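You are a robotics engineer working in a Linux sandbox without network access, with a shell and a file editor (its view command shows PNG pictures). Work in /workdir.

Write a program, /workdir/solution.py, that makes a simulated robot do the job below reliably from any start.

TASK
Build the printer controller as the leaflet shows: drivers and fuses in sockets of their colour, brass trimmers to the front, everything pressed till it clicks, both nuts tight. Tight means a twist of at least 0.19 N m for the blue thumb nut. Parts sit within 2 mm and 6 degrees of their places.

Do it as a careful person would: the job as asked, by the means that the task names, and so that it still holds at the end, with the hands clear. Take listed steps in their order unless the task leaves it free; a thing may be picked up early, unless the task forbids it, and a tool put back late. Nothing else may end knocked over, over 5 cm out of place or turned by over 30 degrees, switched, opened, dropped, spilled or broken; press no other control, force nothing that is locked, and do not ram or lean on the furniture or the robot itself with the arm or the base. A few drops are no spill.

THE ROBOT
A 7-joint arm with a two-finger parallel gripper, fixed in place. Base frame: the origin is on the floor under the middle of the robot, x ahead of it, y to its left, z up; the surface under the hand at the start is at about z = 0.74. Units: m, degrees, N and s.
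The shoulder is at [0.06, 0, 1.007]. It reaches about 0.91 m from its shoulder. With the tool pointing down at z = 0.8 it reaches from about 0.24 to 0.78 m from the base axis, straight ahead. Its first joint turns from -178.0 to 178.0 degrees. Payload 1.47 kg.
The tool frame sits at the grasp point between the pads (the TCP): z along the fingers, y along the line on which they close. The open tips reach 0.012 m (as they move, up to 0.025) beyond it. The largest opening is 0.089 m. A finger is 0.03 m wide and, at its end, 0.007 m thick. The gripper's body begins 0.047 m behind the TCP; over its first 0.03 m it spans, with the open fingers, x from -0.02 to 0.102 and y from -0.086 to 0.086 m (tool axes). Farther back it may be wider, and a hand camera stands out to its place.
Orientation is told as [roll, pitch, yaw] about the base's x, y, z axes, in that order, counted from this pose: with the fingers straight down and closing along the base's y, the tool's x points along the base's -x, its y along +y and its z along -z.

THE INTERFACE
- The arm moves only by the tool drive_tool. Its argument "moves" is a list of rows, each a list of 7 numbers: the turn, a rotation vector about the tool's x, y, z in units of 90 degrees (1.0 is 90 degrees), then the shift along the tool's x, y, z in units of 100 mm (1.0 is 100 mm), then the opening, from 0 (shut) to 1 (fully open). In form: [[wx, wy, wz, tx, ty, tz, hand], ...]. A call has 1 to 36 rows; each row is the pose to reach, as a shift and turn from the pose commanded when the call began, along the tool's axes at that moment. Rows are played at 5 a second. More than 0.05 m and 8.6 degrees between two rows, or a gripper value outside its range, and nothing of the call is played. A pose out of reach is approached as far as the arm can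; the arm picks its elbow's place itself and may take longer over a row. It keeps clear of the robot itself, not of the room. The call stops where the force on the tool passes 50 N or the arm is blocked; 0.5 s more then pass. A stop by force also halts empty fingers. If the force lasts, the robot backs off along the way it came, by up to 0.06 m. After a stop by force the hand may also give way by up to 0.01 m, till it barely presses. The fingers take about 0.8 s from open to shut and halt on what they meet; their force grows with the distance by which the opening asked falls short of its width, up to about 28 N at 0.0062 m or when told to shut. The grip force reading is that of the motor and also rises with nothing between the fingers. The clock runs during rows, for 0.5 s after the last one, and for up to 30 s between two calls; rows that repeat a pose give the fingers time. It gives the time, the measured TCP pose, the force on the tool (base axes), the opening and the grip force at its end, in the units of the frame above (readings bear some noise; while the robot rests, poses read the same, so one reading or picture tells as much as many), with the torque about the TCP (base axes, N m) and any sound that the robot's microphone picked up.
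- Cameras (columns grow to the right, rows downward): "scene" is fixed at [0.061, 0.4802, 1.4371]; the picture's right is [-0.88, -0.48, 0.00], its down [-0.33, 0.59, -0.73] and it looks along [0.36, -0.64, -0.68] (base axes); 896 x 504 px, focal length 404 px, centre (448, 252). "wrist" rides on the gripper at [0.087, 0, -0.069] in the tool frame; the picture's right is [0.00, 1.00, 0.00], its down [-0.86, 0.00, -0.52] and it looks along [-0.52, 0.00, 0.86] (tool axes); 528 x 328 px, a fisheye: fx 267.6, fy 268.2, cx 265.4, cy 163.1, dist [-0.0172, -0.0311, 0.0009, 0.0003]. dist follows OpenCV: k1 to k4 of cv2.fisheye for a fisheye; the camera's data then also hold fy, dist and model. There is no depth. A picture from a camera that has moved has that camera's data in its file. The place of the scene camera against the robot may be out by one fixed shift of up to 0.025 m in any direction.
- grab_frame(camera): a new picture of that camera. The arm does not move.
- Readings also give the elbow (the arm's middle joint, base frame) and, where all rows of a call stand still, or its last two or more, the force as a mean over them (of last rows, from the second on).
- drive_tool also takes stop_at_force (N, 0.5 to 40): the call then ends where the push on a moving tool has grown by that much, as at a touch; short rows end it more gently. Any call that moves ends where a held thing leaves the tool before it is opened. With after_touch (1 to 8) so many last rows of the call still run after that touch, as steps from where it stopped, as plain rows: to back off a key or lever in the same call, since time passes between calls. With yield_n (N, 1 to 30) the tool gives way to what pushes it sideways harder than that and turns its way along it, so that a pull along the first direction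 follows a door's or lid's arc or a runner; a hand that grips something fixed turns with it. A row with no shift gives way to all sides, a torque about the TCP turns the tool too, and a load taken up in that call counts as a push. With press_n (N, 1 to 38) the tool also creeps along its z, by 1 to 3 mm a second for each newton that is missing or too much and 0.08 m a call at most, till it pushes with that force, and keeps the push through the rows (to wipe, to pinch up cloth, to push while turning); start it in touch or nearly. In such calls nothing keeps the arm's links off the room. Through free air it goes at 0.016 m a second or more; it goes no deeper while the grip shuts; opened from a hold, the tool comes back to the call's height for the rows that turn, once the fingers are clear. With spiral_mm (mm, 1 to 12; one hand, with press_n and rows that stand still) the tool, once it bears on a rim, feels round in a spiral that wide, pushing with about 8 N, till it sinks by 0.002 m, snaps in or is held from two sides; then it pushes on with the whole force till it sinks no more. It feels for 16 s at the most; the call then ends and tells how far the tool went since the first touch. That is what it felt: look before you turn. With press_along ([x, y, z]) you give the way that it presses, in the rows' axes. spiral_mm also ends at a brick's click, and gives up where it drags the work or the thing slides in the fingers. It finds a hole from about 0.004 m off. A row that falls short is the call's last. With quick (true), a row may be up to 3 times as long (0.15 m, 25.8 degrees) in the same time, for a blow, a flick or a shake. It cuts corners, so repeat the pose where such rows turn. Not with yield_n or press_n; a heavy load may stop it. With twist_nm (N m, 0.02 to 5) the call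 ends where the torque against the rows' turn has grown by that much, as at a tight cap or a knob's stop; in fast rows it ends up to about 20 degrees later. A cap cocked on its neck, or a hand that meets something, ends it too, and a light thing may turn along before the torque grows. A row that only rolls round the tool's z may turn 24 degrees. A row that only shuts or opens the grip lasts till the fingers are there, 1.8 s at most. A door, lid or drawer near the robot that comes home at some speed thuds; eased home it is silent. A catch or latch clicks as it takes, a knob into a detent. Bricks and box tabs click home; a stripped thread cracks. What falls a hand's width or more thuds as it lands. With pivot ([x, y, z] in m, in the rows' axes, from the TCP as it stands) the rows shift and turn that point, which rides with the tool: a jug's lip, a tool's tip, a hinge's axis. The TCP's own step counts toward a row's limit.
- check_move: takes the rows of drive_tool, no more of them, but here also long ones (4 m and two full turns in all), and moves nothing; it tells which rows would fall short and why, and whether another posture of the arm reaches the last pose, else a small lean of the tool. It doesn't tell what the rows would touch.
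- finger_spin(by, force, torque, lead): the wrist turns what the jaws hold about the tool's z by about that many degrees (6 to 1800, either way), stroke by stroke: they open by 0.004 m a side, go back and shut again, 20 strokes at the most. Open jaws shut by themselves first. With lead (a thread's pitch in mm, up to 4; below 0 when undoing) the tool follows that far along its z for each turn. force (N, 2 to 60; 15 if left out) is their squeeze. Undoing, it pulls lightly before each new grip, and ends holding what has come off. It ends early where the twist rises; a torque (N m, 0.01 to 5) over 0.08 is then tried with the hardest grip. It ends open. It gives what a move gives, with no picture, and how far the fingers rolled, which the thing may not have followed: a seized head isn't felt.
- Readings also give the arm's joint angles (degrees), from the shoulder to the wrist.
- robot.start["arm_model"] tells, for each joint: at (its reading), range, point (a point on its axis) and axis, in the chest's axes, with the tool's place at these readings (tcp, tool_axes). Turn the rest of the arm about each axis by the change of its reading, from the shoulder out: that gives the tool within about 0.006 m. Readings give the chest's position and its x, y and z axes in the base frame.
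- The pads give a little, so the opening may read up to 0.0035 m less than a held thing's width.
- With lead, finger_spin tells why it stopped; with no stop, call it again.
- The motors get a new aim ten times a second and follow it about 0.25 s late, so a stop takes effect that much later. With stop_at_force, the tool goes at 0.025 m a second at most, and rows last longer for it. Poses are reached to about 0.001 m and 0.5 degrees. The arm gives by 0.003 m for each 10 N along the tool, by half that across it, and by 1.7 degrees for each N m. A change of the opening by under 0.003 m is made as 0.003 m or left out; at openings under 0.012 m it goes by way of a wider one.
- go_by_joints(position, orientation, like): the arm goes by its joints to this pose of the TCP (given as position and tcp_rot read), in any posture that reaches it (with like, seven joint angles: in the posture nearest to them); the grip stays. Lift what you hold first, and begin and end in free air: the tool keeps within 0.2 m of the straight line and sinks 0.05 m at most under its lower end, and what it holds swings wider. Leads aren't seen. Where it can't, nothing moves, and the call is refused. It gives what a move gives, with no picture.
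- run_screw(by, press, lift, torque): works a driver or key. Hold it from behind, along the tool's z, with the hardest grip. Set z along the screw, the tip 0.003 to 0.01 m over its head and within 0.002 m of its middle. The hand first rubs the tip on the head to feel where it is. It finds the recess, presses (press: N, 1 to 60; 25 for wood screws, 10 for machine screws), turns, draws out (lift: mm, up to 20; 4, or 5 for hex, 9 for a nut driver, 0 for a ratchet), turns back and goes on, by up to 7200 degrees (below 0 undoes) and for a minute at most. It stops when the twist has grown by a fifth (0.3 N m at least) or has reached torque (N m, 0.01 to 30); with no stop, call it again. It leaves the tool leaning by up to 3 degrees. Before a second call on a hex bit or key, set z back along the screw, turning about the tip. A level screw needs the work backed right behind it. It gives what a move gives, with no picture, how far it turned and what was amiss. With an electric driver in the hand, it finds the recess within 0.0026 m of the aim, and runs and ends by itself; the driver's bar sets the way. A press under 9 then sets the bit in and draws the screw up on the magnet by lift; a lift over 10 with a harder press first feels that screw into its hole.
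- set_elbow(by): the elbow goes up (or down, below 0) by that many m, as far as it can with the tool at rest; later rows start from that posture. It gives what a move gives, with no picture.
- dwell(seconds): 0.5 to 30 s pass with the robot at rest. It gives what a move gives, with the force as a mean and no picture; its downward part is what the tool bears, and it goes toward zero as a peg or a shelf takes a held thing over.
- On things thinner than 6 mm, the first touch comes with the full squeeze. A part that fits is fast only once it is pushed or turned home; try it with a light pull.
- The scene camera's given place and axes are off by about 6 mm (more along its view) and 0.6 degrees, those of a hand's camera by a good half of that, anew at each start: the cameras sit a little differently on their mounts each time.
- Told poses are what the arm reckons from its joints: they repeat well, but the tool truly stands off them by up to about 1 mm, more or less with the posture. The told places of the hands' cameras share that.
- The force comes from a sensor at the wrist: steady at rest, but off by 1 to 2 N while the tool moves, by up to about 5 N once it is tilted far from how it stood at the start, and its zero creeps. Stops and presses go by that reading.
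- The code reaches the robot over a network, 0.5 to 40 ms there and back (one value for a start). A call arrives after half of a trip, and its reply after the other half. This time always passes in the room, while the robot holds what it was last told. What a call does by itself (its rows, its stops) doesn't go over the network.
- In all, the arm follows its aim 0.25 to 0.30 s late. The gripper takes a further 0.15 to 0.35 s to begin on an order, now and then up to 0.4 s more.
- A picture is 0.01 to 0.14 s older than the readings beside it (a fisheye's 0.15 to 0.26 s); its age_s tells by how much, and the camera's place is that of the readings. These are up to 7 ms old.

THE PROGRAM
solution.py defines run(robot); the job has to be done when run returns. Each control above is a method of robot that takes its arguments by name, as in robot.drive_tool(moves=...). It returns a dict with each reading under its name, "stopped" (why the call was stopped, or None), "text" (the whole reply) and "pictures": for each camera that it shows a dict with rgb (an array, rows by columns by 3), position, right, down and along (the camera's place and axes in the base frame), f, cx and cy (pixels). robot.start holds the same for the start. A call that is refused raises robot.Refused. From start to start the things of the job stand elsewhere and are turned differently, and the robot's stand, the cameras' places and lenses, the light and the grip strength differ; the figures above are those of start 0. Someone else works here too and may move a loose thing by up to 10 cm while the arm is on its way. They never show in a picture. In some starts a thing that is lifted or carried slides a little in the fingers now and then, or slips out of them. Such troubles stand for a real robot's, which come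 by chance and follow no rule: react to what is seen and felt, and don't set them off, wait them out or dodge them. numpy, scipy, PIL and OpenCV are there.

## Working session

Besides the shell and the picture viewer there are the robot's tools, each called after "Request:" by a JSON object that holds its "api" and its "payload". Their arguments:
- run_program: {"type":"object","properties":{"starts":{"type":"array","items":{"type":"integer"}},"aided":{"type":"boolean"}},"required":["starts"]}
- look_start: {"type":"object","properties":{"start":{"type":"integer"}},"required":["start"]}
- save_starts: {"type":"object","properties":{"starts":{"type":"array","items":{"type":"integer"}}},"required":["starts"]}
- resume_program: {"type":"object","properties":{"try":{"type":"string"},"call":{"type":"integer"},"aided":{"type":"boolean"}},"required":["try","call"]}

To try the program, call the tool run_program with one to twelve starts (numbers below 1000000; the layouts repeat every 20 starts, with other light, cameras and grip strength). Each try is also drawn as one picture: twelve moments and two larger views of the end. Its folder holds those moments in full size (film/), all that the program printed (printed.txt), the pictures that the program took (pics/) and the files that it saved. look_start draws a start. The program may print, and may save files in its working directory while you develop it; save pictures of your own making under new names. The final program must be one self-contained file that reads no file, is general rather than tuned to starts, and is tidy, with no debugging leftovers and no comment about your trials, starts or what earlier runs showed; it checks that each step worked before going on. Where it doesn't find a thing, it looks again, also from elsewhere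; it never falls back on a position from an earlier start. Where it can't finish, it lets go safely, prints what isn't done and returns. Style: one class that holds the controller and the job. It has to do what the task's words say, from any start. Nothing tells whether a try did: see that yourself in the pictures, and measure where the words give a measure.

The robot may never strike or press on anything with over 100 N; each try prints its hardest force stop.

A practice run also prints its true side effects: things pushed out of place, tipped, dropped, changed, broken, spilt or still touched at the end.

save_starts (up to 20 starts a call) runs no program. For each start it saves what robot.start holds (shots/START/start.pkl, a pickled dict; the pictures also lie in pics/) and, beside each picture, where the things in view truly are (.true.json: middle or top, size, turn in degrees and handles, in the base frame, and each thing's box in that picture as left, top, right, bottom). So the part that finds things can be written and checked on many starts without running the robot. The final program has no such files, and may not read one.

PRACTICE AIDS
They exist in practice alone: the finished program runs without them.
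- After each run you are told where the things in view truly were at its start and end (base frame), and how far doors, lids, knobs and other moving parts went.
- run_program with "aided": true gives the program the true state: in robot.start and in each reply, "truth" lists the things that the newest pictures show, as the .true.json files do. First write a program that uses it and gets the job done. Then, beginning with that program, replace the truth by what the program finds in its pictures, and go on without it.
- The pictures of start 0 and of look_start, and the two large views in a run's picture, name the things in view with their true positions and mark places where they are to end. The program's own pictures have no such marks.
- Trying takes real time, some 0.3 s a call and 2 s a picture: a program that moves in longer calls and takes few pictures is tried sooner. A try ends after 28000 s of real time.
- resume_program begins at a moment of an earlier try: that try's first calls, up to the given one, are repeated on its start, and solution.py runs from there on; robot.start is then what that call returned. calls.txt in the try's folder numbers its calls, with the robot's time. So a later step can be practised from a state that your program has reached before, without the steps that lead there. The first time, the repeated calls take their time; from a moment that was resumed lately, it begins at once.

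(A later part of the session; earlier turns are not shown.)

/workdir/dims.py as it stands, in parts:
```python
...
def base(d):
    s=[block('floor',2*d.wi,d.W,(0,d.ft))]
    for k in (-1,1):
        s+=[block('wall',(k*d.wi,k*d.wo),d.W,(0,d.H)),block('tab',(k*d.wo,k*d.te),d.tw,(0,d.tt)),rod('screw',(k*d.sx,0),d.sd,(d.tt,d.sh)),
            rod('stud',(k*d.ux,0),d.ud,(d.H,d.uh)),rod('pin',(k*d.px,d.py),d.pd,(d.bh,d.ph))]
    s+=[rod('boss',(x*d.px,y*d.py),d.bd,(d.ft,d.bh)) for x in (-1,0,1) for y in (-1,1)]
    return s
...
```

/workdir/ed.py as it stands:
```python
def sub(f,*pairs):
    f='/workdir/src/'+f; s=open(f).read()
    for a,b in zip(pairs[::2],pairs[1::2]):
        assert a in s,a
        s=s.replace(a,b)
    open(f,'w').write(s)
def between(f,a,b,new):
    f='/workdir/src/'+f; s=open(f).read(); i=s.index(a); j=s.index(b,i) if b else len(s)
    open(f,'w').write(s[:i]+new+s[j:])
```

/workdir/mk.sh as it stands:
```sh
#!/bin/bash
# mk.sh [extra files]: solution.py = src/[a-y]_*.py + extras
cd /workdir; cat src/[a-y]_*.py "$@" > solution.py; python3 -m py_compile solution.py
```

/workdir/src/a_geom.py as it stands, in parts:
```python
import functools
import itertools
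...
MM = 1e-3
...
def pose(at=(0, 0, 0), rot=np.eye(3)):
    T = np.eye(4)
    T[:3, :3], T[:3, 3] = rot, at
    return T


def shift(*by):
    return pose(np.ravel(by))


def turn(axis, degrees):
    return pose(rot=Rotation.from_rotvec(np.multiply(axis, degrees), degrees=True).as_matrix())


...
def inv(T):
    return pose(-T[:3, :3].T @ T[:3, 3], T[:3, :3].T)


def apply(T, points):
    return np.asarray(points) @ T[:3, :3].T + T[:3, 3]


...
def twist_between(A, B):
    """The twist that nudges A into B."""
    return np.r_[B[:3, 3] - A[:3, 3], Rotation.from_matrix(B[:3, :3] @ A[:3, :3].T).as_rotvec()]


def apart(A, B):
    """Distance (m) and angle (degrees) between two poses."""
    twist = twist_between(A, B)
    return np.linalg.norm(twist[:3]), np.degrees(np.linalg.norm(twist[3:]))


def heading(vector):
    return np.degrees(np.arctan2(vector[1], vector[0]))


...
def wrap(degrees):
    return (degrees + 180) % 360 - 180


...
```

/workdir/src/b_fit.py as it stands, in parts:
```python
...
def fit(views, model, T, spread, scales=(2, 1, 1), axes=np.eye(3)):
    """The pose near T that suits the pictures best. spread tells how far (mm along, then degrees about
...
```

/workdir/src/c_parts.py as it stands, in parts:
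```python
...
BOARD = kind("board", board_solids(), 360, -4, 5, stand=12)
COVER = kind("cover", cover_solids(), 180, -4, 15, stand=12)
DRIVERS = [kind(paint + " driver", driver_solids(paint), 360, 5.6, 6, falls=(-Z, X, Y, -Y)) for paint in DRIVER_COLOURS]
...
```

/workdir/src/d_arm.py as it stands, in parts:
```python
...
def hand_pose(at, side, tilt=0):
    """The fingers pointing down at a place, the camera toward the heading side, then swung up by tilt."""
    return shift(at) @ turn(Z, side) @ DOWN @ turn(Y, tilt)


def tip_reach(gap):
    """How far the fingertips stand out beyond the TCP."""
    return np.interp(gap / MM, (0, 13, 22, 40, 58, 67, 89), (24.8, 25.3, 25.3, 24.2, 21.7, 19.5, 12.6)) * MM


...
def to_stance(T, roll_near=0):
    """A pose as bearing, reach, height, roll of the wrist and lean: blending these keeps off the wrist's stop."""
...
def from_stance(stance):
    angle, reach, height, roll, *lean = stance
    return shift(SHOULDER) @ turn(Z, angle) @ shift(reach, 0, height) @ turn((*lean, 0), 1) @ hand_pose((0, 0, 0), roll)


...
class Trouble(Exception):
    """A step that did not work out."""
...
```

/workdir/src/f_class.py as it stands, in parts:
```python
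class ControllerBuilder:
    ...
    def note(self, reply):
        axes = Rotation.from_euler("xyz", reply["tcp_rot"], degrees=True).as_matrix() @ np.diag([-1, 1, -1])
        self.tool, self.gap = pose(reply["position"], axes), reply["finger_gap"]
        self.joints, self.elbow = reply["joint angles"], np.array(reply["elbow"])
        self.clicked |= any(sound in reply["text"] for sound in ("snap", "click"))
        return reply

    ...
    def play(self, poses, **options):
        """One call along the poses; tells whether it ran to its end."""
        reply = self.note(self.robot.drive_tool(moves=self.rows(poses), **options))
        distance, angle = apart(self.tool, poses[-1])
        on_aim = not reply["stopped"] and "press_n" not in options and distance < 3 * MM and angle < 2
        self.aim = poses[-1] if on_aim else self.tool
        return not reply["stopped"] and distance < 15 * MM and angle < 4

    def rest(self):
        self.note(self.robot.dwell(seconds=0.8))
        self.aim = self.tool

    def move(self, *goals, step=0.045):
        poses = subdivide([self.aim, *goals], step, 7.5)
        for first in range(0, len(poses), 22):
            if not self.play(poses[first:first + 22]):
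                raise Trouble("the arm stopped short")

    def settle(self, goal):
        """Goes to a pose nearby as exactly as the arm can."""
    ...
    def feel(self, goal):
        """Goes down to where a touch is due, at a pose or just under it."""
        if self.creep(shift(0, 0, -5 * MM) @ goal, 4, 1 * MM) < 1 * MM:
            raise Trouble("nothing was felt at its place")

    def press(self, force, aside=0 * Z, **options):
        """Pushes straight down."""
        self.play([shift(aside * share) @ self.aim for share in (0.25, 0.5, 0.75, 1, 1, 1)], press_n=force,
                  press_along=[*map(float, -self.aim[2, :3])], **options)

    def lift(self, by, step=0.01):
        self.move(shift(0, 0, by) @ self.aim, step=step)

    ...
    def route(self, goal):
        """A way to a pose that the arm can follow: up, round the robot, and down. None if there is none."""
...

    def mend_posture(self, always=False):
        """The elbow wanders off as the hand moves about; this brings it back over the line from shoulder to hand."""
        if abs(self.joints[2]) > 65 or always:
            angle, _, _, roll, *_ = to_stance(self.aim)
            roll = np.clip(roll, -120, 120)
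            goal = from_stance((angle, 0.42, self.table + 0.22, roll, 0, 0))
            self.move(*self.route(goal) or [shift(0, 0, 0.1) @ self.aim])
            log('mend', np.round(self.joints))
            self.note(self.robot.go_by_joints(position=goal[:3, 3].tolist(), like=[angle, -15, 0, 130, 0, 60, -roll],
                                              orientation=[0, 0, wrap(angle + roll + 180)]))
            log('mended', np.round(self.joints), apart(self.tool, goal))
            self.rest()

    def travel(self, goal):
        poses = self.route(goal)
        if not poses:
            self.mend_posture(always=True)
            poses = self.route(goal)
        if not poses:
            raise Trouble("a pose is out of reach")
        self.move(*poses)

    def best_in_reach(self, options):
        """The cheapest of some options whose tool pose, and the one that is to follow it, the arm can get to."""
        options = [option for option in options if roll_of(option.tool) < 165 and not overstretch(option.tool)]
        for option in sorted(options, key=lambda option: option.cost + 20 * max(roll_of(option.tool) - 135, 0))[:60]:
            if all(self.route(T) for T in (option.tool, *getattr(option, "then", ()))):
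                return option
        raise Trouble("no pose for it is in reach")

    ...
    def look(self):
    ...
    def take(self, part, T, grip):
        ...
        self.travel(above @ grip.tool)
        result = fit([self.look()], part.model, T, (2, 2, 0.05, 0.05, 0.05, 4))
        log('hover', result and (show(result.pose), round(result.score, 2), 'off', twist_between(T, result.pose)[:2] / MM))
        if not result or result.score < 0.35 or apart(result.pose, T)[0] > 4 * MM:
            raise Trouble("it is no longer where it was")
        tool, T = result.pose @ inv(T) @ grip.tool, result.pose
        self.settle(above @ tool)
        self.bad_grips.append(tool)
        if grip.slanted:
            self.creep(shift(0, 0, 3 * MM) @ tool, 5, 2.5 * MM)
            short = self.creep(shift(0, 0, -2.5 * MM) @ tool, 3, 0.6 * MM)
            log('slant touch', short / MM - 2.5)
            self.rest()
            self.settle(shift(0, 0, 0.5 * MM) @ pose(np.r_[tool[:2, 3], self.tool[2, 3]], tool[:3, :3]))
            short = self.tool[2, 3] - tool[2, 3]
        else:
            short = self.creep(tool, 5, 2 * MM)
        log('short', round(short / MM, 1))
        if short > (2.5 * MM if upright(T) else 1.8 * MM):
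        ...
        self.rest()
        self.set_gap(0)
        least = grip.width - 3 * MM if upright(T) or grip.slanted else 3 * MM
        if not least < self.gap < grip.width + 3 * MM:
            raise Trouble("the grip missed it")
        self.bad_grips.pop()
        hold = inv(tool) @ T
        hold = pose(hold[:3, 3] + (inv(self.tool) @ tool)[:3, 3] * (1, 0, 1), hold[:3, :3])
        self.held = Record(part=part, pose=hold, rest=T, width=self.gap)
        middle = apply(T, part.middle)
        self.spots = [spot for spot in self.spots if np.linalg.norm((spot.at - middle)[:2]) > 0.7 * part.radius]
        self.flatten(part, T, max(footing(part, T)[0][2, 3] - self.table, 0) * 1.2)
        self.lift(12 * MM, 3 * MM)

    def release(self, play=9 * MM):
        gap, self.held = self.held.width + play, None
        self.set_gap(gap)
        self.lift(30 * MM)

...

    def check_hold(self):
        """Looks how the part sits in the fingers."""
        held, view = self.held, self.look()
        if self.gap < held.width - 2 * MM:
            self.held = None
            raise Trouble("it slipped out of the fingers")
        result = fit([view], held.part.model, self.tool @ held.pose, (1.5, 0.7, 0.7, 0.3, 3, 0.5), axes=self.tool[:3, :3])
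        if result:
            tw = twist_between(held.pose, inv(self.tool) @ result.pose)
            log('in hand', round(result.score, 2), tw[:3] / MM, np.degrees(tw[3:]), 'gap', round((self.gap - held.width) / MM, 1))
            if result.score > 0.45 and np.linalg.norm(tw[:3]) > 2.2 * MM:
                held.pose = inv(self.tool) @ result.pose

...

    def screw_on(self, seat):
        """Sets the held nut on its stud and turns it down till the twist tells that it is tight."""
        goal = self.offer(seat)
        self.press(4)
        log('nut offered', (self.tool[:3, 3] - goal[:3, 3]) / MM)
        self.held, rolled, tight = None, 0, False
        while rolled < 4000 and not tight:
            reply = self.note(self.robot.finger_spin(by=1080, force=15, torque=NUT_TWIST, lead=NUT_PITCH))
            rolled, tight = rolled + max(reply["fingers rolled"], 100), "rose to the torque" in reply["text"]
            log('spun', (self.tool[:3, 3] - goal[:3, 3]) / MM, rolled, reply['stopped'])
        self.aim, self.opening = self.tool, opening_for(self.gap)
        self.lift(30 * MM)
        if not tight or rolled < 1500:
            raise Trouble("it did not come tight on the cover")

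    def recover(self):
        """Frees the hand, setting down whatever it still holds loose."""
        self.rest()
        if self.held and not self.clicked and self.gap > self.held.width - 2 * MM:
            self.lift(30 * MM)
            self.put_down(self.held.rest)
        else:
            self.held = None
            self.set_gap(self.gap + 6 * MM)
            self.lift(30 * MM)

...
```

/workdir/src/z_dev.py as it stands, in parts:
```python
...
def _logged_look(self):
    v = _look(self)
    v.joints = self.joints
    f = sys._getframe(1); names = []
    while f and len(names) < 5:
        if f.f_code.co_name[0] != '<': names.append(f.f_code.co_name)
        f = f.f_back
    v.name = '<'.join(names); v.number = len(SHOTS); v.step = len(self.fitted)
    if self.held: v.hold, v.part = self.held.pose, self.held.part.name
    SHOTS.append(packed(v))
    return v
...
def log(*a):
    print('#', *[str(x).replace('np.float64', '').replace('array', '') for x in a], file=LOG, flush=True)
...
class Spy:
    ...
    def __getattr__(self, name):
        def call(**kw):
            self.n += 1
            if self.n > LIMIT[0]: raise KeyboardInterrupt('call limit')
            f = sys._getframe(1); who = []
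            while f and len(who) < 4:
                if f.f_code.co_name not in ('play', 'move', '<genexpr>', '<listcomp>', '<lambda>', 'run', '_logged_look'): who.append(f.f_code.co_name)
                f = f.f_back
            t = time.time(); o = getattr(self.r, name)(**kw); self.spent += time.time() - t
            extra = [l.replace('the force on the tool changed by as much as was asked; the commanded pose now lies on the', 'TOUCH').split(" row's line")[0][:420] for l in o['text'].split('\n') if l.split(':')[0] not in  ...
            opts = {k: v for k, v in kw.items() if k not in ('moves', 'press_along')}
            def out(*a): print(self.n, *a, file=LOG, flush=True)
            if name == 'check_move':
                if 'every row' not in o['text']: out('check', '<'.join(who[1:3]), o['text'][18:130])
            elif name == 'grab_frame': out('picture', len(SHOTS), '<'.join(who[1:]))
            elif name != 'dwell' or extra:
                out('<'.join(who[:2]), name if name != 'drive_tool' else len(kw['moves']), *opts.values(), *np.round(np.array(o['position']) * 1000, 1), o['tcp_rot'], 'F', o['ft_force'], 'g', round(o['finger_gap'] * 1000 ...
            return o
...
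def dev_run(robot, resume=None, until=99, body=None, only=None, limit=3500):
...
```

```bash
cd /workdir && cat > t2.py <<'E'
from ed import *
sub('a_geom.py','import functools','import contextlib\nimport functools')
between('f_class.py','    def press(self','    def lift(','''    def press(self, force, **options):
        """Pushes straight down."""
        self.play([self.aim] * 6, press_n=force, press_along=[*map(float, -self.aim[2, :3])], **options)

''')
between('f_class.py','    def mend_posture(','    def best_in_reach','''    def mend_posture(self, always=False):
        """Elbow and wrist wander off as the hand moves about; this brings them back over the line from shoulder to hand."""
        if always or abs(self.joints[2]) > 65 or abs(self.joints[4]) > 90:
            angle, _, _, roll, *lean = to_stance(self.aim)
            with contextlib.suppress(Trouble):
                self.move(*self.route(from_stance((angle, 0.42, self.table + 0.22, roll, *lean))) or [shift(0.1 * Z) @ self.aim])
            roll = np.clip(roll, -120, 120)
            goal = from_stance((angle, 0.42, self.table + 0.22, roll, 0, 0))
            log('mend', np.round(self.joints))
            self.note(self.robot.go_by_joints(position=goal[:3, 3].tolist(), like=[angle, -15, 0, 130, 0, 60, -roll],
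                                              orientation=[0, 0, wrap(angle + roll + 180)]))
            log('mended', np.round(self.joints), apart(self.tool, goal))
            self.rest()

    def travel(self, goal):
        for _ in range(2):
            if poses := self.route(goal):
                with contextlib.suppress(Trouble):
                    return self.move(*poses)
            log('travel failed', poses is None)
            self.mend_posture(always=True)
        raise Trouble("a pose is out of reach")

''')
between('f_class.py','    def check_hold(','    def screw_on(','''    def holding(self):
        return self.held is not None and self.gap > self.held.width / 2

    def check_hold(self):
        """Looks how the part sits in the fingers: it may have slid down in them, or out."""
        held, view = self.held, self.look()
        if not self.holding():
            raise Trouble("it slipped out of the fingers")
        T, axes = self.tool @ held.pose, turn(Z, heading(self.tool[:3, 1]) - 90)[:3, :3]
        firm = fit([view], held.part.model, T, (1.5, 0.7, 0.4, 0.3, 3, 0.5), axes=axes)
        slid = [fit([view], held.part.model, shift(0, 0, -depth * MM) @ T, (0.4, 0.7, 2, 0.3, 3, 0.5), axes=axes)
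                for depth in (3, 6, 9)]
        slid = max(filter(None, slid), key=lambda result: result.gain, default=None)
        for result in filter(None, (firm, slid)):
            tw = twist_between(T, result.pose)
            log('in hand', round(result.score, 2), round(result.gain, 2), axes.T @ tw[:3] / MM, np.degrees(axes.T @ tw[3:]), 'gap', round((self.gap - held.width) / MM, 1))
        if slid and slid.score > 0.45 and T[2, 3] - slid.pose[2, 3] > 2.5 * MM and (not firm or slid.gain > firm.gain):
            held.pose = inv(self.tool) @ slid.pose
        elif abs(self.gap - held.width) > 2 * MM:
            raise Trouble("it has turned in the fingers")

    def offer(self, seat):
        """Brings the held part over its seat and lowers it till it touches; tells the tool's pose for the seat."""
        above = shift(0, 0, self.held.part.entry + 12 * MM)
        self.travel(above @ seat @ inv(self.held.pose))
        self.check_hold()
        goal = seat @ inv(self.held.pose)
        self.settle(above @ goal)
        self.feel(goal)
        return goal

    def insert(self, seat):
        """Puts the held part in its place and presses it till it clicks. The cover has no catch."""
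        part, self.clicked = self.held.part, False
        goal = self.offer(seat)
        touch = self.tool[2, 3]
        log('touched', seat[:3, :3].T @ (self.tool[:3, 3] - goal[:3, 3]) / MM, 'seat yaw in tool', round(heading(self.held.pose[:3, 0])))
        self.press(7)
        log('offered', seat[:3, :3].T @ (self.tool[:3, 3] - goal[:3, 3]) / MM)
        if self.tool[2, 3] - goal[2, 3] > 3 * MM and not self.clicked:
            self.press(10, spiral_mm=3)
            log('spiralled', seat[:3, :3].T @ (self.tool[:3, 3] - goal[:3, 3]) / MM)
            if self.tool[2, 3] > max(goal[2, 3] + 3.3 * MM, touch - 3 * MM) and not self.clicked:
                raise Trouble("it did not go into its place")
        for force in (16, 26):
            if not self.clicked and part is not COVER and self.tool[2, 3] > goal[2, 3] - 1.5 * MM:
                self.press(force)
        log('pressed', seat[:3, :3].T @ (self.tool[:3, 3] - goal[:3, 3]) / MM, self.clicked)
        self.press(3)
        self.release()
        if not self.clicked and part is not COVER:
            self.push_home(part, seat)

    def push_home(self, part, seat):
        """Presses on a part that sits in its place with the shut fingertips."""
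        top = apply(seat, (0, -2 * MM, 1.6 * MM) if part is BOARD else (0, 2 * MM * (part in DRIVERS), part.size[2]))
        goal = min((hand_pose(top + tip_reach(0) * Z, heading(self.base[:3, 0]) + side) for side in (0, 180)), key=roll_of)
        self.opening = 0
        self.mend_posture()
        self.travel(shift(0, 0, 15 * MM) @ goal)
        self.rest()
        self.settle(shift(0, 0, 10 * MM) @ goal)
        self.feel(goal)
        log('tips touch', (self.tool[:3, 3] - goal[:3, 3]) / MM)
        for force in (20, 35):
            if not self.clicked:
                self.press(force)
        log('pushed', (self.tool[:3, 3] - goal[:3, 3]) / MM, self.clicked)
        self.press(3)
        self.lift(30 * MM)
        if not self.clicked:
            raise Trouble("it did not click")

''')
sub('f_class.py','if self.held and not self.clicked and self.gap > self.held.width - 2 * MM:','if self.holding() and not self.clicked:',
 "        self.held = Record(part=part, pose=hold, rest=T, width=self.gap)","        if grip.slanted:\n            hold = shift(apply(inv(pose(rot=tool[:3, :3])), -0.6 * MM * Z)) @ hold\n        self.held = Record(part=part, pose=hold, rest=T, width=self.gap)")
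sub('z_dev.py',"            extra = [l.replace","            if 'truth' in o: self.truth = o['truth']\n            o['text'] = o['text'].split('truth:')[0]\n            extra = [l.replace",
 "    if self.held: v.hold, v.part = self.held.pose, self.held.part.name\n","""    v.truth = getattr(self.robot, 'truth', None)
    if self.held:
        v.hold, v.part = self.held.pose, self.held.part.name
        c = apply(self.tool @ self.held.pose, self.held.part.middle)
        near = [t for t in v.truth or [] if isinstance(t, dict) and 'centre' in t and v.part.split()[0] in t['name'] and v.part.split()[-1] in t['name']]
        if near:
            t = min(near, key=lambda t: np.linalg.norm(c - t['centre'])); ax = turn(Z, heading(self.tool[:3, 1]) - 90)[:3, :3]
            log('truth in hand', ax.T @ (t['centre'] - c) / MM, 'tilt', t.get('tilt'), 'yaw', round(wrap(t['yaw'] - heading((self.tool @ self.held.pose)[:3, 0]))))
""")
E
python3 t2.py; cat > x1.py <<'E'
def run(robot):
    dev_run(robot, limit=2200)
E
./mk.sh src/z_dev.py x1.py
```

```text
(no output)
```

```bash
cd /workdir && cat > x2.py <<'E'
def run(robot):
    o = robot.grab_frame(camera='wrist'); print(o.keys()); print(o['text'][:900]); print(str(o.get('truth'))[:500])
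    o = robot.dwell(seconds=0.5); print(o.keys()); print(o['text'][:900])
E
./mk.sh src/z_dev.py x2.py
```

```text
(no output)
```

Request:
{"api": "run_program", "payload": {"starts": [0], "aided": true}}

```text
start 0: the program ran to its end; ended at 1 s after 2 calls; force stops 0; side effects: none; picture: runs/026_start0/film.png
truly, at the start (base frame, m): controller cover middle [0.545, 0.011, 0.756], turned -92.0 degrees; controller board middle [0.279, 0.102, 0.757], turned -88.0 degrees; red stepper driver middle [0.311, -0.287, 0.746], turned -70.0 degrees; green stepper driver middle [0.274, -0.049, 0.746], turned -100.0 degrees; purple stepper driver middle [0.239, -0.215, 0.746], turned 168.0 degrees; white stepper driver middle [0.336, -0.143, 0.746], turned -100.0 degrees; blue stepper driver middle [0.279, -0.13, 0.746], turned -49.0 degrees; small heat sink middle [0.49, -0.131, 0.746], turned 117.0 degrees; small heat sink middle [0.574, -0.206, 0.746], turned 21.0 degrees; small heat sink middle [0.484, 0.078, 0.746], turned -46.0 degrees; small heat sink middle [0.279, -0.083, 0.746], turned 38.0 degrees; small heat sink middle [0.365, 0.045, 0.746], turned -71.0 degrees; radio module middle [0.221, -0.07, 0.747], turned -20.0 degrees; red fuse middle [0.425, 0.18, 0.755], turned -90.0 degrees; yellow fuse middle [0.381, 0.18, 0.755], turned -90.0 degrees; green terminal block middle [0.444, 0.108, 0.747], turned 69.0 degrees
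truly, at the end (base frame, m): controller cover middle [0.545, 0.011, 0.756], turned -92.0 degrees; controller board middle [0.279, 0.102, 0.757], turned -88.0 degrees; red stepper driver middle [0.311, -0.287, 0.746], turned -70.0 degrees; green stepper driver middle [0.274, -0.049, 0.746], turned -100.0 degrees; purple stepper driver middle [0.239, -0.215, 0.746], turned 168.0 degrees; white stepper driver middle [0.336, -0.143, 0.746], turned -100.0 degrees; blue stepper driver middle [0.279, -0.13, 0.746], turned -49.0 degrees; small heat sink middle [0.49, -0.131, 0.746], turned 117.0 degrees; small heat sink middle [0.574, -0.206, 0.746], turned 21.0 degrees; small heat sink middle [0.484, 0.078, 0.746], turned -46.0 degrees; small heat sink middle [0.279, -0.083, 0.746], turned 38.0 degrees; small heat sink middle [0.365, 0.045, 0.746], turned -71.0 degrees; radio module middle [0.221, -0.07, 0.747], turned -20.0 degrees; red fuse middle [0.425, 0.18, 0.755], turned -90.0 degrees; yellow fuse middle [0.381, 0.18, 0.755], turned -90.0 degrees; green terminal block middle [0.444, 0.108, 0.747], turned 69.0 degrees
dict_keys(['stopped', 'text', 'taken', 'truth', 'pictures'])
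taken
[{'name': 'controller cover', 'centre': [0.545, 0.011, 0.756], 'size': [0.23, 0.058, 0.008], 'yaw': -92.0, 'tilt': 0, 'foot_top_z': [0.752, 0.76]}, {'name': 'controller board', 'centre': [0.279, 0.102, 0.757], 'size': [0.2, 0.058, 0.011], 'yaw': -88.0, 'tilt': 0, 'foot_top_z': [0.752, 0.763]}, {'name': 'red stepper driver', 'centre': [0.311, -0.287, 0.746], 'size': [0.015, 0.02, 0.012], 'yaw': -70.0, 'tilt': 0, 'foot_top_z': [0.74, 0.752]}, {'name': 'green stepper driver', 'centre': [0.274, -0.0
dict_keys(['stopped', 'text', 'clock', 'position', 'tcp_rot', 'ft_force', 'mean force', 'torque', 'finger_gap', 'grasp_force', 'joint angles', 'elbow', 'chest position', 'chest axes', 'truth', 'pictures'])
clock: 1.1
position: [0.3902, 0.0295, 1.1058]
tcp_rot: [0.0, 0.0, 0.0]
ft_force: [0.0, -0.1, -0.2]
mean force: [-0.01, 0.0, 0.01]
torque: [0.01, 0.0, 0.0]
finger_gap: 0.0888
grasp_force: 0.0
joint angles: [75.0, -46.4, -42.8, 118.2, -29.8, 98.3, -142.2]
elbow: [0.0471, -0.1889, 1.2369]
chest position: [0.0001, 0.0, 1.0072]
chest axes: [[1.0, 0.0, 0.0], [0.0, 1.0, 0.0], [0.0, 0.0, 1.0]]
```

```bash
cd /workdir && ./mk.sh src/z_dev.py x1.py
```

```text
(no output)
```

Request:
{"api": "run_program", "payload": {"starts": [21,22,25,28,29,32], "aided": true}}

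```text
start 21: the program ran to its end; ended at 2469 s after 1434 calls; force stops 0; side effects: none; picture: runs/027_start21/film.png
truly, at the start (base frame, m): controller cover middle [0.527, 0.458, 0.756], turned -48.0 degrees; controller board middle [0.282, 0.339, 0.757], turned -43.0 degrees; red stepper driver middle [0.515, 0.199, 0.746], turned -43.0 degrees; green stepper driver middle [0.377, 0.233, 0.746], turned -25.0 degrees; purple stepper driver middle [0.586, 0.139, 0.746], turned -41.0 degrees; white stepper driver middle [0.475, 0.121, 0.746], turned 132.0 degrees; blue stepper driver middle [0.434, 0.172, 0.746], turned -36.0 degrees; small heat sink middle [0.379, 0.327, 0.746], turned -15.0 degrees; small heat sink middle [0.383, 0.162, 0.746], turned 161.0 degrees; small heat sink middle [0.495, 0.403, 0.746], turned -130.0 degrees; small heat sink middle [0.614, 0.313, 0.746], turned -126.0 degrees; small heat sink middle [0.545, 0.15, 0.746], turned -127.0 degrees; radio module middle [0.577, 0.203, 0.747], turned 64.0 degrees; red fuse middle [0.315, 0.499, 0.755], turned -45.0 degrees; yellow fuse middle [0.284, 0.467, 0.755], turned -45.0 degrees; green terminal block middle [0.392, 0.497, 0.745], turned -90.0 degrees
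truly, at the end (base frame, m): controller cover middle [0.458, 0.352, 0.788], turned -45.0 degrees; controller board middle [0.458, 0.352, 0.756], turned -45.0 degrees; radio module middle [0.445, 0.339, 0.762], turned 135.0 degrees; green terminal block middle [0.498, 0.287, 0.764], turned 135.0 degrees; cover fan middle [0.458, 0.352, 0.793], turned 135.0 degrees; blue thumb nut middle [0.381, 0.429, 0.794], turned -148.0 degrees; blue thumb nut middle [0.535, 0.275, 0.794], turned 35.0 degrees; cover rest middle [0.527, 0.458, 0.746], turned -48.0 degrees; bed glue tube middle [0.635, 0.055, 0.782], turned -45.0 degrees; circuit board rest middle [0.282, 0.339, 0.746], turned -43.0 degrees; sensor case middle [0.584, 0.004, 0.764], turned -45.0 degrees; white tray middle [0.766, 0.129, 0.751], turned -45.0 degrees; leaflet middle [0.692, 0.543, 0.873], turned -38.0 degrees; rod oil bottle middle [0.692, -0.001, 0.784], turned -45.0 degrees; grease pot middle [0.641, -0.052, 0.765], turned -45.0 degrees
heat sink: it is no longer where it was
heat sink: it is no longer where it was
terminal block: a finger met something
terminal block: no grip on it suits its seat
thumb nut: it is no longer where it was
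thumb nut: it is no longer where it was

start 22: the program ran to its end; ended at 2336 s after 1589 calls; force stops 0; side effects: tower shaft tipped; tower shaft was pushed out of place; picture: runs/027_start22/film.png
truly, at the start (base frame, m): controller cover middle [0.521, 0.096, 0.756], turned -88.0 degrees; controller board middle [0.264, 0.191, 0.757], turned -87.0 degrees; red stepper driver middle [0.268, -0.095, 0.746], turned -101.0 degrees; green stepper driver middle [0.287, 0.053, 0.746], turned -151.0 degrees; purple stepper driver middle [0.229, -0.164, 0.746], turned -80.0 degrees; white stepper driver middle [0.24, -0.009, 0.746], turned -69.0 degrees; blue stepper driver middle [0.309, -0.055, 0.746], turned -90.0 degrees; small heat sink middle [0.307, -0.123, 0.746], turned -179.0 degrees; small heat sink middle [0.528, -0.163, 0.746], turned -62.0 degrees; small heat sink middle [0.345, 0.09, 0.746], turned -159.0 degrees; small heat sink middle [0.284, -0.187, 0.746], turned 84.0 degrees; small heat sink middle [0.461, 0.054, 0.746], turned -14.0 degrees; radio module middle [0.487, -0.121, 0.747], turned -45.0 degrees; red fuse middle [0.425, 0.28, 0.755], turned -90.0 degrees; yellow fuse middle [0.381, 0.28, 0.755], turned -90.0 degrees; green terminal block middle [0.585, 0.237, 0.745], turned 173.0 degrees
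truly, at the end (base frame, m): controller cover middle [0.51, 0.094, 0.756], turned -85.0 degrees; controller board middle [0.423, 0.075, 0.756], turned -90.0 degrees; red stepper driver middle [0.437, 0.143, 0.761], turned -90.0 degrees; green stepper driver middle [0.437, 0.109, 0.761], turned -90.0 degrees; purple stepper driver middle [0.438, 0.075, 0.761], turned -90.0 degrees; white stepper driver middle [0.438, 0.041, 0.761], turned -90.0 degrees; blue stepper driver middle [0.438, 0.007, 0.761], turned -90.0 degrees; small heat sink middle [0.439, 0.143, 0.773], turned -90.0 degrees; small heat sink middle [0.44, 0.075, 0.773], turned 90.0 degrees; small heat sink middle [0.44, 0.041, 0.773], turned -90.0 degrees; small heat sink middle [0.44, 0.109, 0.773], turned 90.0 degrees; small heat sink middle [0.44, 0.007, 0.773], turned 90.0 degrees; radio module middle [0.445, 0.025, 0.76], turned -179.0 degrees; yellow fuse middle [0.405, 0.038, 0.763], turned -90.0 degrees; green terminal block middle [0.585, 0.237, 0.745], turned 173.0 degrees; green terminal block middle [0.386, 0.147, 0.747], turned -91.0 degrees
heat sink: it did not go into its place
heat sink: the grip missed it
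radio module: it slipped out of the fingers
radio module: it is no longer where it was
radio module: it is no longer where it was
radio module: a finger met something
radio module: the grip missed it
radio module: it was not found
the radio module is not fitted

start 25: the program ran to its end; ended at 2060 s after 1141 calls; force stops 0; side effects: none; picture: runs/027_start25/film.png
truly, at the start (base frame, m): controller cover middle [0.594, 0.098, 0.756], turned -93.0 degrees; controller board middle [0.318, 0.197, 0.757], turned -91.0 degrees; red stepper driver middle [0.382, -0.07, 0.746], turned -68.0 degrees; green stepper driver middle [0.381, 0.087, 0.746], turned -152.0 degrees; purple stepper driver middle [0.31, -0.199, 0.746], turned -117.0 degrees; white stepper driver middle [0.297, 0.029, 0.746], turned -70.0 degrees; blue stepper driver middle [0.398, 0.021, 0.746], turned -121.0 degrees; small heat sink middle [0.417, 0.084, 0.746], turned -98.0 degrees; small heat sink middle [0.403, -0.027, 0.746], turned -39.0 degrees; small heat sink middle [0.52, -0.065, 0.746], turned -18.0 degrees; small heat sink middle [0.468, -0.115, 0.746], turned -120.0 degrees; small heat sink middle [0.531, 0.156, 0.746], turned -159.0 degrees; radio module middle [0.528, 0.003, 0.747], turned -2.0 degrees; red fuse middle [0.475, 0.28, 0.755], turned -90.0 degrees; yellow fuse middle [0.431, 0.28, 0.755], turned -90.0 degrees; green terminal block middle [0.526, 0.216, 0.745], turned 109.0 degrees
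truly, at the end (base frame, m): controller cover middle [0.473, 0.075, 0.788], turned 90.0 degrees; controller board middle [0.473, 0.075, 0.756], turned -90.0 degrees; red stepper driver middle [0.488, 0.143, 0.761], turned -90.0 degrees; green stepper driver middle [0.488, 0.109, 0.761], turned -90.0 degrees; purple stepper driver middle [0.488, 0.075, 0.761], turned -90.0 degrees; white stepper driver middle [0.488, 0.041, 0.761], turned -90.0 degrees; blue stepper driver middle [0.487, 0.007, 0.761], turned -90.0 degrees; radio module middle [0.455, 0.075, 0.761], turned -90.0 degrees; cover fan middle [0.473, 0.075, 0.793], turned 0.0 degrees; blue thumb nut middle [0.473, 0.184, 0.794], turned 24.0 degrees; blue thumb nut middle [0.473, -0.034, 0.794], turned -137.0 degrees; cover rest middle [0.594, 0.098, 0.746], turned -93.0 degrees; bed glue tube middle [0.388, -0.26, 0.782], turned -90.0 degrees; sensor case middle [0.316, -0.26, 0.764], turned -90.0 degrees; white tray middle [0.533, -0.3, 0.751], turned -90.0 degrees; circuit board rest middle [0.318, 0.197, 0.746], turned -91.0 degrees
radio module: a finger met something
radio module: a finger met something
radio module: a finger met something

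start 28: the program ran to its end; ended at 2042 s after 1127 calls; force stops 0; side effects: none; picture: runs/027_start28/film.png
truly, at the start (base frame, m): controller cover middle [0.339, 0.548, 0.756], turned -48.0 degrees; controller board middle [0.087, 0.453, 0.757], turned -48.0 degrees; red stepper driver middle [0.362, 0.25, 0.746], turned -29.0 degrees; green stepper driver middle [0.263, 0.326, 0.746], turned -58.0 degrees; purple stepper driver middle [0.344, 0.285, 0.746], turned -63.0 degrees; white stepper driver middle [0.179, 0.334, 0.746], turned -73.0 degrees; blue stepper driver middle [0.262, 0.255, 0.746], turned -18.0 degrees; small heat sink middle [0.084, 0.374, 0.746], turned 37.0 degrees; small heat sink middle [0.191, 0.596, 0.746], turned -16.0 degrees; small heat sink middle [0.233, 0.44, 0.746], turned -127.0 degrees; small heat sink middle [0.164, 0.559, 0.746], turned 99.0 degrees; small heat sink middle [0.395, 0.187, 0.746], turned 78.0 degrees; radio module middle [0.324, 0.316, 0.747], turned -144.0 degrees; red fuse middle [0.138, 0.605, 0.755], turned -45.0 degrees; yellow fuse middle [0.107, 0.573, 0.755], turned -45.0 degrees; green terminal block middle [0.218, 0.392, 0.745], turned 63.0 degrees
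truly, at the end (base frame, m): controller cover middle [0.282, 0.458, 0.788], turned -45.0 degrees; controller board middle [0.281, 0.458, 0.756], turned -45.0 degrees; red stepper driver middle [0.244, 0.517, 0.761], turned -45.0 degrees; green stepper driver middle [0.268, 0.492, 0.761], turned -45.0 degrees; purple stepper driver middle [0.292, 0.468, 0.761], turned -45.0 degrees; white stepper driver middle [0.316, 0.444, 0.761], turned -45.0 degrees; radio module middle [0.269, 0.446, 0.763], turned 135.0 degrees; cover fan middle [0.282, 0.458, 0.793], turned -135.0 degrees; blue thumb nut middle [0.205, 0.535, 0.794], turned -119.0 degrees; blue thumb nut middle [0.358, 0.381, 0.794], turned -138.0 degrees; cover rest middle [0.339, 0.548, 0.746], turned -48.0 degrees; leaflet middle [0.518, 0.611, 0.873], turned -44.0 degrees; sensor case middle [0.407, 0.11, 0.764], turned -45.0 degrees; white tray middle [0.589, 0.235, 0.751], turned -45.0 degrees; circuit board rest middle [0.087, 0.453, 0.746], turned -48.0 degrees; grease pot middle [0.464, 0.054, 0.765], turned -45.0 degrees
heat sink: a finger met something

start 29: the program ran to its end; ended at 2080 s after 1137 calls; force stops 0; side effects: none; picture: runs/027_start29/film.png
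truly, at the start (base frame, m): controller cover middle [0.42, 0.49, 0.756], turned -45.0 degrees; controller board middle [0.207, 0.349, 0.757], turned -45.0 degrees; red stepper driver middle [0.484, 0.177, 0.746], turned 127.0 degrees; green stepper driver middle [0.284, 0.228, 0.746], turned 113.0 degrees; purple stepper driver middle [0.508, 0.15, 0.746], turned -32.0 degrees; white stepper driver middle [0.354, 0.198, 0.746], turned -15.0 degrees; blue stepper driver middle [0.432, 0.114, 0.746], turned -63.0 degrees; small heat sink middle [0.202, 0.267, 0.746], turned -68.0 degrees; small heat sink middle [0.34, 0.315, 0.746], turned 108.0 degrees; small heat sink middle [0.35, 0.268, 0.746], turned -11.0 degrees; small heat sink middle [0.64, 0.286, 0.746], turned -15.0 degrees; small heat sink middle [0.701, 0.331, 0.746], turned -44.0 degrees; radio module middle [0.451, 0.0, 0.747], turned 142.0 degrees; red fuse middle [0.244, 0.499, 0.755], turned -45.0 degrees; yellow fuse middle [0.255, 0.431, 0.743], turned 118.0 degrees; green terminal block middle [0.366, 0.457, 0.745], turned -81.0 degrees
truly, at the end (base frame, m): controller cover middle [0.387, 0.353, 0.788], turned 135.0 degrees; controller board middle [0.387, 0.352, 0.756], turned -45.0 degrees; red stepper driver middle [0.349, 0.41, 0.761], turned -45.0 degrees; green stepper driver middle [0.374, 0.386, 0.761], turned -45.0 degrees; purple stepper driver middle [0.398, 0.363, 0.761], turned -45.0 degrees; white stepper driver middle [0.422, 0.338, 0.761], turned -45.0 degrees; blue stepper driver middle [0.446, 0.314, 0.761], turned -45.0 degrees; radio module middle [0.375, 0.339, 0.762], turned 134.0 degrees; green terminal block middle [0.322, 0.392, 0.764], turned -45.0 degrees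; green terminal block middle [0.427, 0.287, 0.764], turned -45.0 degrees; cover fan middle [0.387, 0.353, 0.793], turned 135.0 degrees; blue thumb nut middle [0.464, 0.275, 0.794], turned -127.0 degrees; blue thumb nut middle [0.311, 0.429, 0.794], turned -164.0 degrees; cover rest middle [0.42, 0.49, 0.746], turned -45.0 degrees; bed glue tube middle [0.564, 0.055, 0.782], turned -45.0 degrees; circuit board rest middle [0.207, 0.349, 0.746], turned -45.0 degrees
terminal block: it is no longer where it was

start 32: the program ran to its end; ended at 1909 s after 1060 calls; force stops 0; side effects: none; picture: runs/027_start32/film.png
truly, at the start (base frame, m): controller cover middle [0.396, 0.54, 0.756], turned -42.0 degrees; controller board middle [0.239, 0.415, 0.757], turned -47.0 degrees; red stepper driver middle [0.375, 0.188, 0.746], turned -44.0 degrees; green stepper driver middle [0.21, 0.334, 0.746], turned -60.0 degrees; purple stepper driver middle [0.44, 0.17, 0.746], turned -72.0 degrees; white stepper driver middle [0.379, 0.27, 0.746], turned -8.0 degrees; blue stepper driver middle [0.454, 0.25, 0.746], turned -22.0 degrees; small heat sink middle [0.136, 0.395, 0.746], turned -22.0 degrees; small heat sink middle [0.347, 0.292, 0.746], turned 60.0 degrees; small heat sink middle [0.363, 0.355, 0.746], turned 66.0 degrees; small heat sink middle [0.506, 0.302, 0.746], turned -76.0 degrees; small heat sink middle [0.413, 0.303, 0.746], turned 53.0 degrees; radio module middle [0.523, 0.185, 0.747], turned -166.0 degrees; red fuse middle [0.244, 0.569, 0.755], turned -45.0 degrees; yellow fuse middle [0.213, 0.538, 0.755], turned -45.0 degrees; green terminal block middle [0.369, 0.735, 0.745], turned 84.0 degrees
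truly, at the end (base frame, m): controller cover middle [0.388, 0.423, 0.788], turned 135.0 degrees; controller board middle [0.387, 0.423, 0.756], turned -45.0 degrees; cover fan middle [0.388, 0.423, 0.793], turned -45.0 degrees; blue thumb nut middle [0.464, 0.346, 0.794], turned -72.0 degrees; blue thumb nut middle [0.311, 0.5, 0.794], turned -118.0 degrees; cover rest middle [0.396, 0.54, 0.746], turned -42.0 degrees; circuit board rest middle [0.239, 0.415, 0.746], turned -47.0 degrees; sensor case middle [0.513, 0.075, 0.764], turned -45.0 degrees; white tray middle [0.695, 0.2, 0.751], turned -45.0 degrees; leaflet middle [0.651, 0.588, 0.873], turned -44.0 degrees
```

```bash
cd /workdir; for s in 21 22 25 28 29 32; do grep "checkpoint 20" runs/027_start$s/log.txt; done; ./nt 027 22 6 200 | grep -v "^short\|^offered\|^ranked" | head -120
```

```text
# ==== checkpoint 20 call 1434 real 1458 sim 894
# ==== checkpoint 20 call 1141 real 1169 sim 783
# ==== checkpoint 20 call 1127 real 1141 sim 741
# ==== checkpoint 20 call 1137 real 1219 sim 805
# ==== checkpoint 20 call 1060 real 1039 sim 710
==== checkpoint 6 call 544 real 484 sim 277
inspect heat sink [306.8 -123.3 739.9 -0.8 0.1 -179.0] 0.88 0.8 True
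grip heat sink [0.0 0.0 28.3 180.0 0.0 90.0] cost 0 w 13.0 gap 23.0 share 0.67 skew 0 -13 direct
hover [306.5 -123.7 740.0 0.0 0.0 -178.7] 0.9 'off' [-0.3 -0.2]
truth in hand [0.4 0.3 0.6] tilt 0 yaw -1
in hand 0.68 5.09 [0.5 0.2 0.1] [-0. 1.2 -0. ] gap 0.0
in hand 0.68 5.06 [0.1 0.2 0.5] [-0. 1.2 -0. ] gap 0.0
touched [-0.5 0.4 2.6] seat yaw in tool 90
pressed [0.3 0.6 -0.2] True
==== checkpoint 7 call 582 real 512 sim 296
inspect heat sink [404.3 290.0 737.6 0.1 0.3 179.6] 0.17 0.28 True
inspect heat sink [283.4 -187.6 740.2 -0.1 0.5 83.8] 0.79 0.76 True
grip heat sink [0.0 0.0 28.3 180.0 0.0 0.0] cost 45 w 13.0 gap 23.0 share 0.67 skew 0 -13 direct
hover [283.7 -187.5 740.0 0.0 -0.0 83.4] 0.85 'off' [0.3 0. ]
truth in hand [0. 0.5 -1.1] tilt 0 yaw 0
in hand 0.59 0.62 [-0.7 -0.1 0.2] [0. -1.2 -0.1] gap 0.0
in hand 0.59 0.62 [-0.1 0. -0.3] [0. -1.6 -0.1] gap 0.0
touched [-0.3 -0.2 2.3] seat yaw in tool 0
pressed [-0.2 -0.2 0.8] True
==== checkpoint 8 call 634 real 543 sim 322
inspect heat sink [527.5 -163.3 740.1 0.2 0.4 117.9] 0.7 0.69 True
grip heat sink [-0.0 0.0 28.3 180.0 0.0 90.0] cost 0 w 13.0 gap 23.0 share 0.67 skew 0 -13 direct
hover [527.5 -162.8 740.0 0.0 0.0 118.4] 0.81 'off' [0. 0.4]
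truth in hand [-0.1 -0.4 -2.1] tilt 0 yaw -180
in hand 0.7 2.29 [-1.2 0.2 -0. ] [-0.1 0. 0. ] gap 0.0
in hand 0.69 2.18 [-0.1 0.2 -1.4] [-0.1 1.1 -0. ] gap 0.0
touched [0.3 0.7 4.2] seat yaw in tool 90
spiralled [1. 0.3 3.9]
TROUBLE heat sink it did not go into its place
put down [349.1 -167.0 740.0 0.0 0.0 -105.0] cost -984 touch 1.6
inspect heat sink [348.8 -167.1 740.3 0.1 1.8 75.0] 0.85 0.76 True
grip heat sink [-0.0 -0.0 28.3 180.0 0.0 0.0] cost 0 w 13.0 gap 23.0 share 0.67 skew 0 -13 direct
hover [349.0 -166.7 740.0 -0.0 0.0 75.2] 0.92 'off' [0. -0.]
truth in hand [-0.1 0.1 0.2] tilt 0 yaw 1
in hand 0.27 0.39 [0. 0. 0.1] [0. -0.5 -0. ] gap 0.0
in hand 0.19 0.16 [-0. -0. -2.9] [-0. -1.3 0. ] gap 0.0
touched [0.2 -0.4 2.7] seat yaw in tool 0
pressed [-0.2 0.1 -0.3] True
==== checkpoint 9 call 713 real 602 sim 372
inspect heat sink [485.7 -121.3 750.2 160.9 -5.4 131.8] 0.48 0.67 True
grip heat sink [2.0 7.0 -14.3 -5.4 -19.1 90.0] cost 575 w 14.4 gap 24.4 share 0.55 skew 0 -14 
hover [485.4 -122.4 750.2 160.9 -5.4 132.3] 0.39 'off' [-0.3 -1.1]
TROUBLE heat sink the grip missed it
inspect heat sink [481.6 -125.9 747.4 -145.4 -74.5 18.1] 0.44 0.65 True
inspect heat sink [345.8 90.2 740.5 -0.0 -2.0 20.4] 0.89 0.72 True
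grip heat sink [0.0 0.0 28.3 180.0 0.0 0.0] cost 0 w 13.0 gap 23.0 share 0.67 skew 0 -13 direct
hover [345.2 89.4 740.0 0.0 -0.0 20.5] 0.69 'off' [-0. -0.6]
truth in hand [-0.3 0.3 0.8] tilt 1 yaw 180
in hand 0.43 0.6 [0. -0.1 0.1] [0. -0.6 -0. ] gap 0.0
in hand 0.14 0.32 [-0.1 -1.1 -9.8] [0. -2.5 0.1] gap 0.0
touched [0.2 -0. 1.2] seat yaw in tool 0
pressed [-0.2 0.1 -0.2] True
==== checkpoint 10 call 871 real 757 sim 451
inspect heat sink [461.0 53.3 739.7 0.8 -0.6 166.1] 0.77 0.45 True
grip heat sink [-12.0 0.0 28.3 180.0 0.0 180.0] cost 1426 w 13.0 gap 18.0 share 0.44 skew 0 -13 
hover [460.6 53.7 739.9 0.0 -0.0 166.2] 0.81 'off' [-0.6 0.3]
put down [495.0 269.1 740.0 0.0 -0.0 -150.0] cost -1016 touch 0.1
inspect heat sink [496.8 269.6 740.2 -0.3 -2.3 30.2] 0.86 0.69 True
grip heat sink [0.0 0.0 28.3 180.0 0.0 0.0] cost 0 w 13.0 gap 23.0 share 0.67 skew 0 -13 direct
hover [496.4 269.1 740.0 0.0 -0.0 29.3] 0.65 'off' [0.1 -0.2]
truth in hand [0.3 0.5 0.8] tilt 0 yaw 0
in hand 0.56 0.59 [0. 0.1 0.2] [-0. -0.8 0.1] gap 0.0
in hand 0.22 0.26 [-0.2 -0.2 -9.4] [0. -3.8 0. ] gap 0.0
touched [0.1 -0.3 1.2] seat yaw in tool 0
pressed [-0.2 -0. -0.3] True
==== checkpoint 11 call 937 real 810 sim 487
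inspect red fuse [426.5 279.7 746.5 -3.3 0.1 90.2] 0.61 0.8 True
grip red fuse [-0.0 0.0 35.0 180.0 0.0 0.0] cost 0 w 5.0 gap 15.0 share 0.67 skew 0 -19 direct
hover [425.3 279.5 745.0 -0.0 -0.0 88.5] 0.62 'off' [0.1 -0.1]
truth in hand [-0.1 0.2 1. ] tilt 0 yaw -180
in hand 0.42 0.05 [0.1 0.3 0. ] [-0. -0.6 -0. ] gap 0.0
in hand 0.19 0.11 [-0. 0.2 -9.5] [-0. 0.3 -0. ] gap 0.0
touched [-0.4 -0. 4.3] seat yaw in tool 0
spiralled [-0.7 0.7 1.4]
pressed [-0.4 0.2 -2.7] True
==== checkpoint 12 call 975 real 898 sim 524
inspect yellow fuse [381.2 279.6 745.2 -1.6 0.9 91.2] 0.55 0.77 True
grip yellow fuse [0.0 0.0 35.0 180.0 0.0 0.0] cost 0 w 5.0 gap 15.0 share 0.67 skew 0 -19 direct
hover [380.9 279.6 745.0 -0.0 0.0 89.9] 0.49 'off' [0.1 -0.2]
truth in hand [-0.1 0.3 0.3] tilt 0 yaw -180
in hand 0.3 0.04 [0.3 -0. 0.1] [0. 1.4 0. ] gap 0.0
in hand 0.33 0.14 [-0. 0.2 -6.3] [-0. 0.8 -0. ] gap 0.0
touched [-0.5 -0. 5.1] seat yaw in tool 0
spiralled [1. 1.1 1.8]
pressed [1.1 0.7 -2. ] True
==== checkpoint 13 call 1012 real 984 sim 559
inspect radio module [486.3 -120.2 740.6 3.7 -0.6 42.6] 0.84 0.8 True
grip radio module [0.0 0.0 30.9 180.0 0.0 180.0] cost 777 w 20.3 gap 30.3 share 0.39 skew 0 -15 direct
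hover [486.7 -120.4 740.0 0.0 -0.0 43.3] 0.76 'off' [0.2 0.5]
travel failed False
truth in hand [-38.6 50.2 -19.7] tilt 90 yaw 1
TROUBLE radio module it slipped out of the fingers
inspect radio module [161.2 242.3 748.3 -38.4 -70.2 134.9] 0.28 0.26 True
inspect radio module [715.7 190.8 746.2 -132.6 -87.9 -54.3] 0.25 0.63 True
inspect radio module [462.5 -18.1 747.1 34.0 -83.7 -34.5] 0.3 0.54 True
inspect radio module [728.3 -181.6 750.4 176.1 -0.4 178.3] 0.13 0.39 True
inspect radio module [754.3 289.8 742.5 -1.3 0.6 136.6] 0.22 0.13 True
inspect radio module [406.7 77.6 751.4 90.9 -3.9 -89.8] 0.45 0.41 True
inspect radio module [585.6 -224.8 745.7 104.8 -86.3 -103.6] 0.42 0.35 True
inspect radio module [372.7 282.2 745.6 39.0 -82.8 141.6] 0.45 0.38 True
inspect radio module [401.6 140.5 753.0 177.9 -7.2 1.3] 0.36 0.13 False
inspect radio module [415.3 472.0 748.4 33.9 -67.3 17.8] 0.21 0.39 False
inspect radio module [458.4 452.0 749.4 91.5 0.3 77.2] 0.31 0.45 True
inspect radio module [547.4 -4.1 751.3 96.8 -29.0 88.3] 0.56 0.66 True
grip radio module [6.6 24.8 6.7 0.0 -66.0 90.0] cost 969 w 15.2 gap 25.2 share 0.52 skew 0 -10 
hover [545.3 -1.9 751.3 96.8 -29.0 88.5] 0.2 'off' [-2.2 2.2]
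TROUBLE radio module it is no longer where it was
inspect radio module [561.8 13.7 749.5 53.6 -72.0 -51.8] 0.66 0.64 True
grip radio module [23.7 4.8 1.7 109.8 -57.9 -113.0] cost 1359 w 21.8 gap 31.8 share 0.66 skew 30 0 
hover [561.2 14.8 749.5 53.6 -72.0 -41.7] 0.27 'off' [-0.6 1.1]
TROUBLE radio module it is no longer where it was
inspect radio module [531.6 9.0 747.8 -25.5 -84.9 -61.4] 0.3 0.46 True
inspect radio module [562.4 -3.9 747.6 25.5 -73.8 -25.3] 0.56 0.65 True
grip radio module [22.5 -0.0 16.5 -160.2 40.3 13.1] cost 1797 w 21.3 gap 31.3 share 0.6 skew 15 -2 
hover [562.2 -3.5 747.6 25.5 -73.8 -23.3] 0.52 'off' [-0.3 0.4]
TROUBLE radio module a finger met something
inspect radio module [561.6 -2.8 749.1 30.6 -73.0 -31.2] 0.54 0.64 True
grip radio module [23.4 -1.1 8.5 -90.0 0.0 66.0] cost 1469 w 12.8 gap 17.8 share 0.5 skew 0 -14 
hover [561.2 -2.8 749.1 30.6 -73.0 -31.2] 0.6 'off' [-0.3 -0. ]
TROUBLE radio module the grip missed it
```

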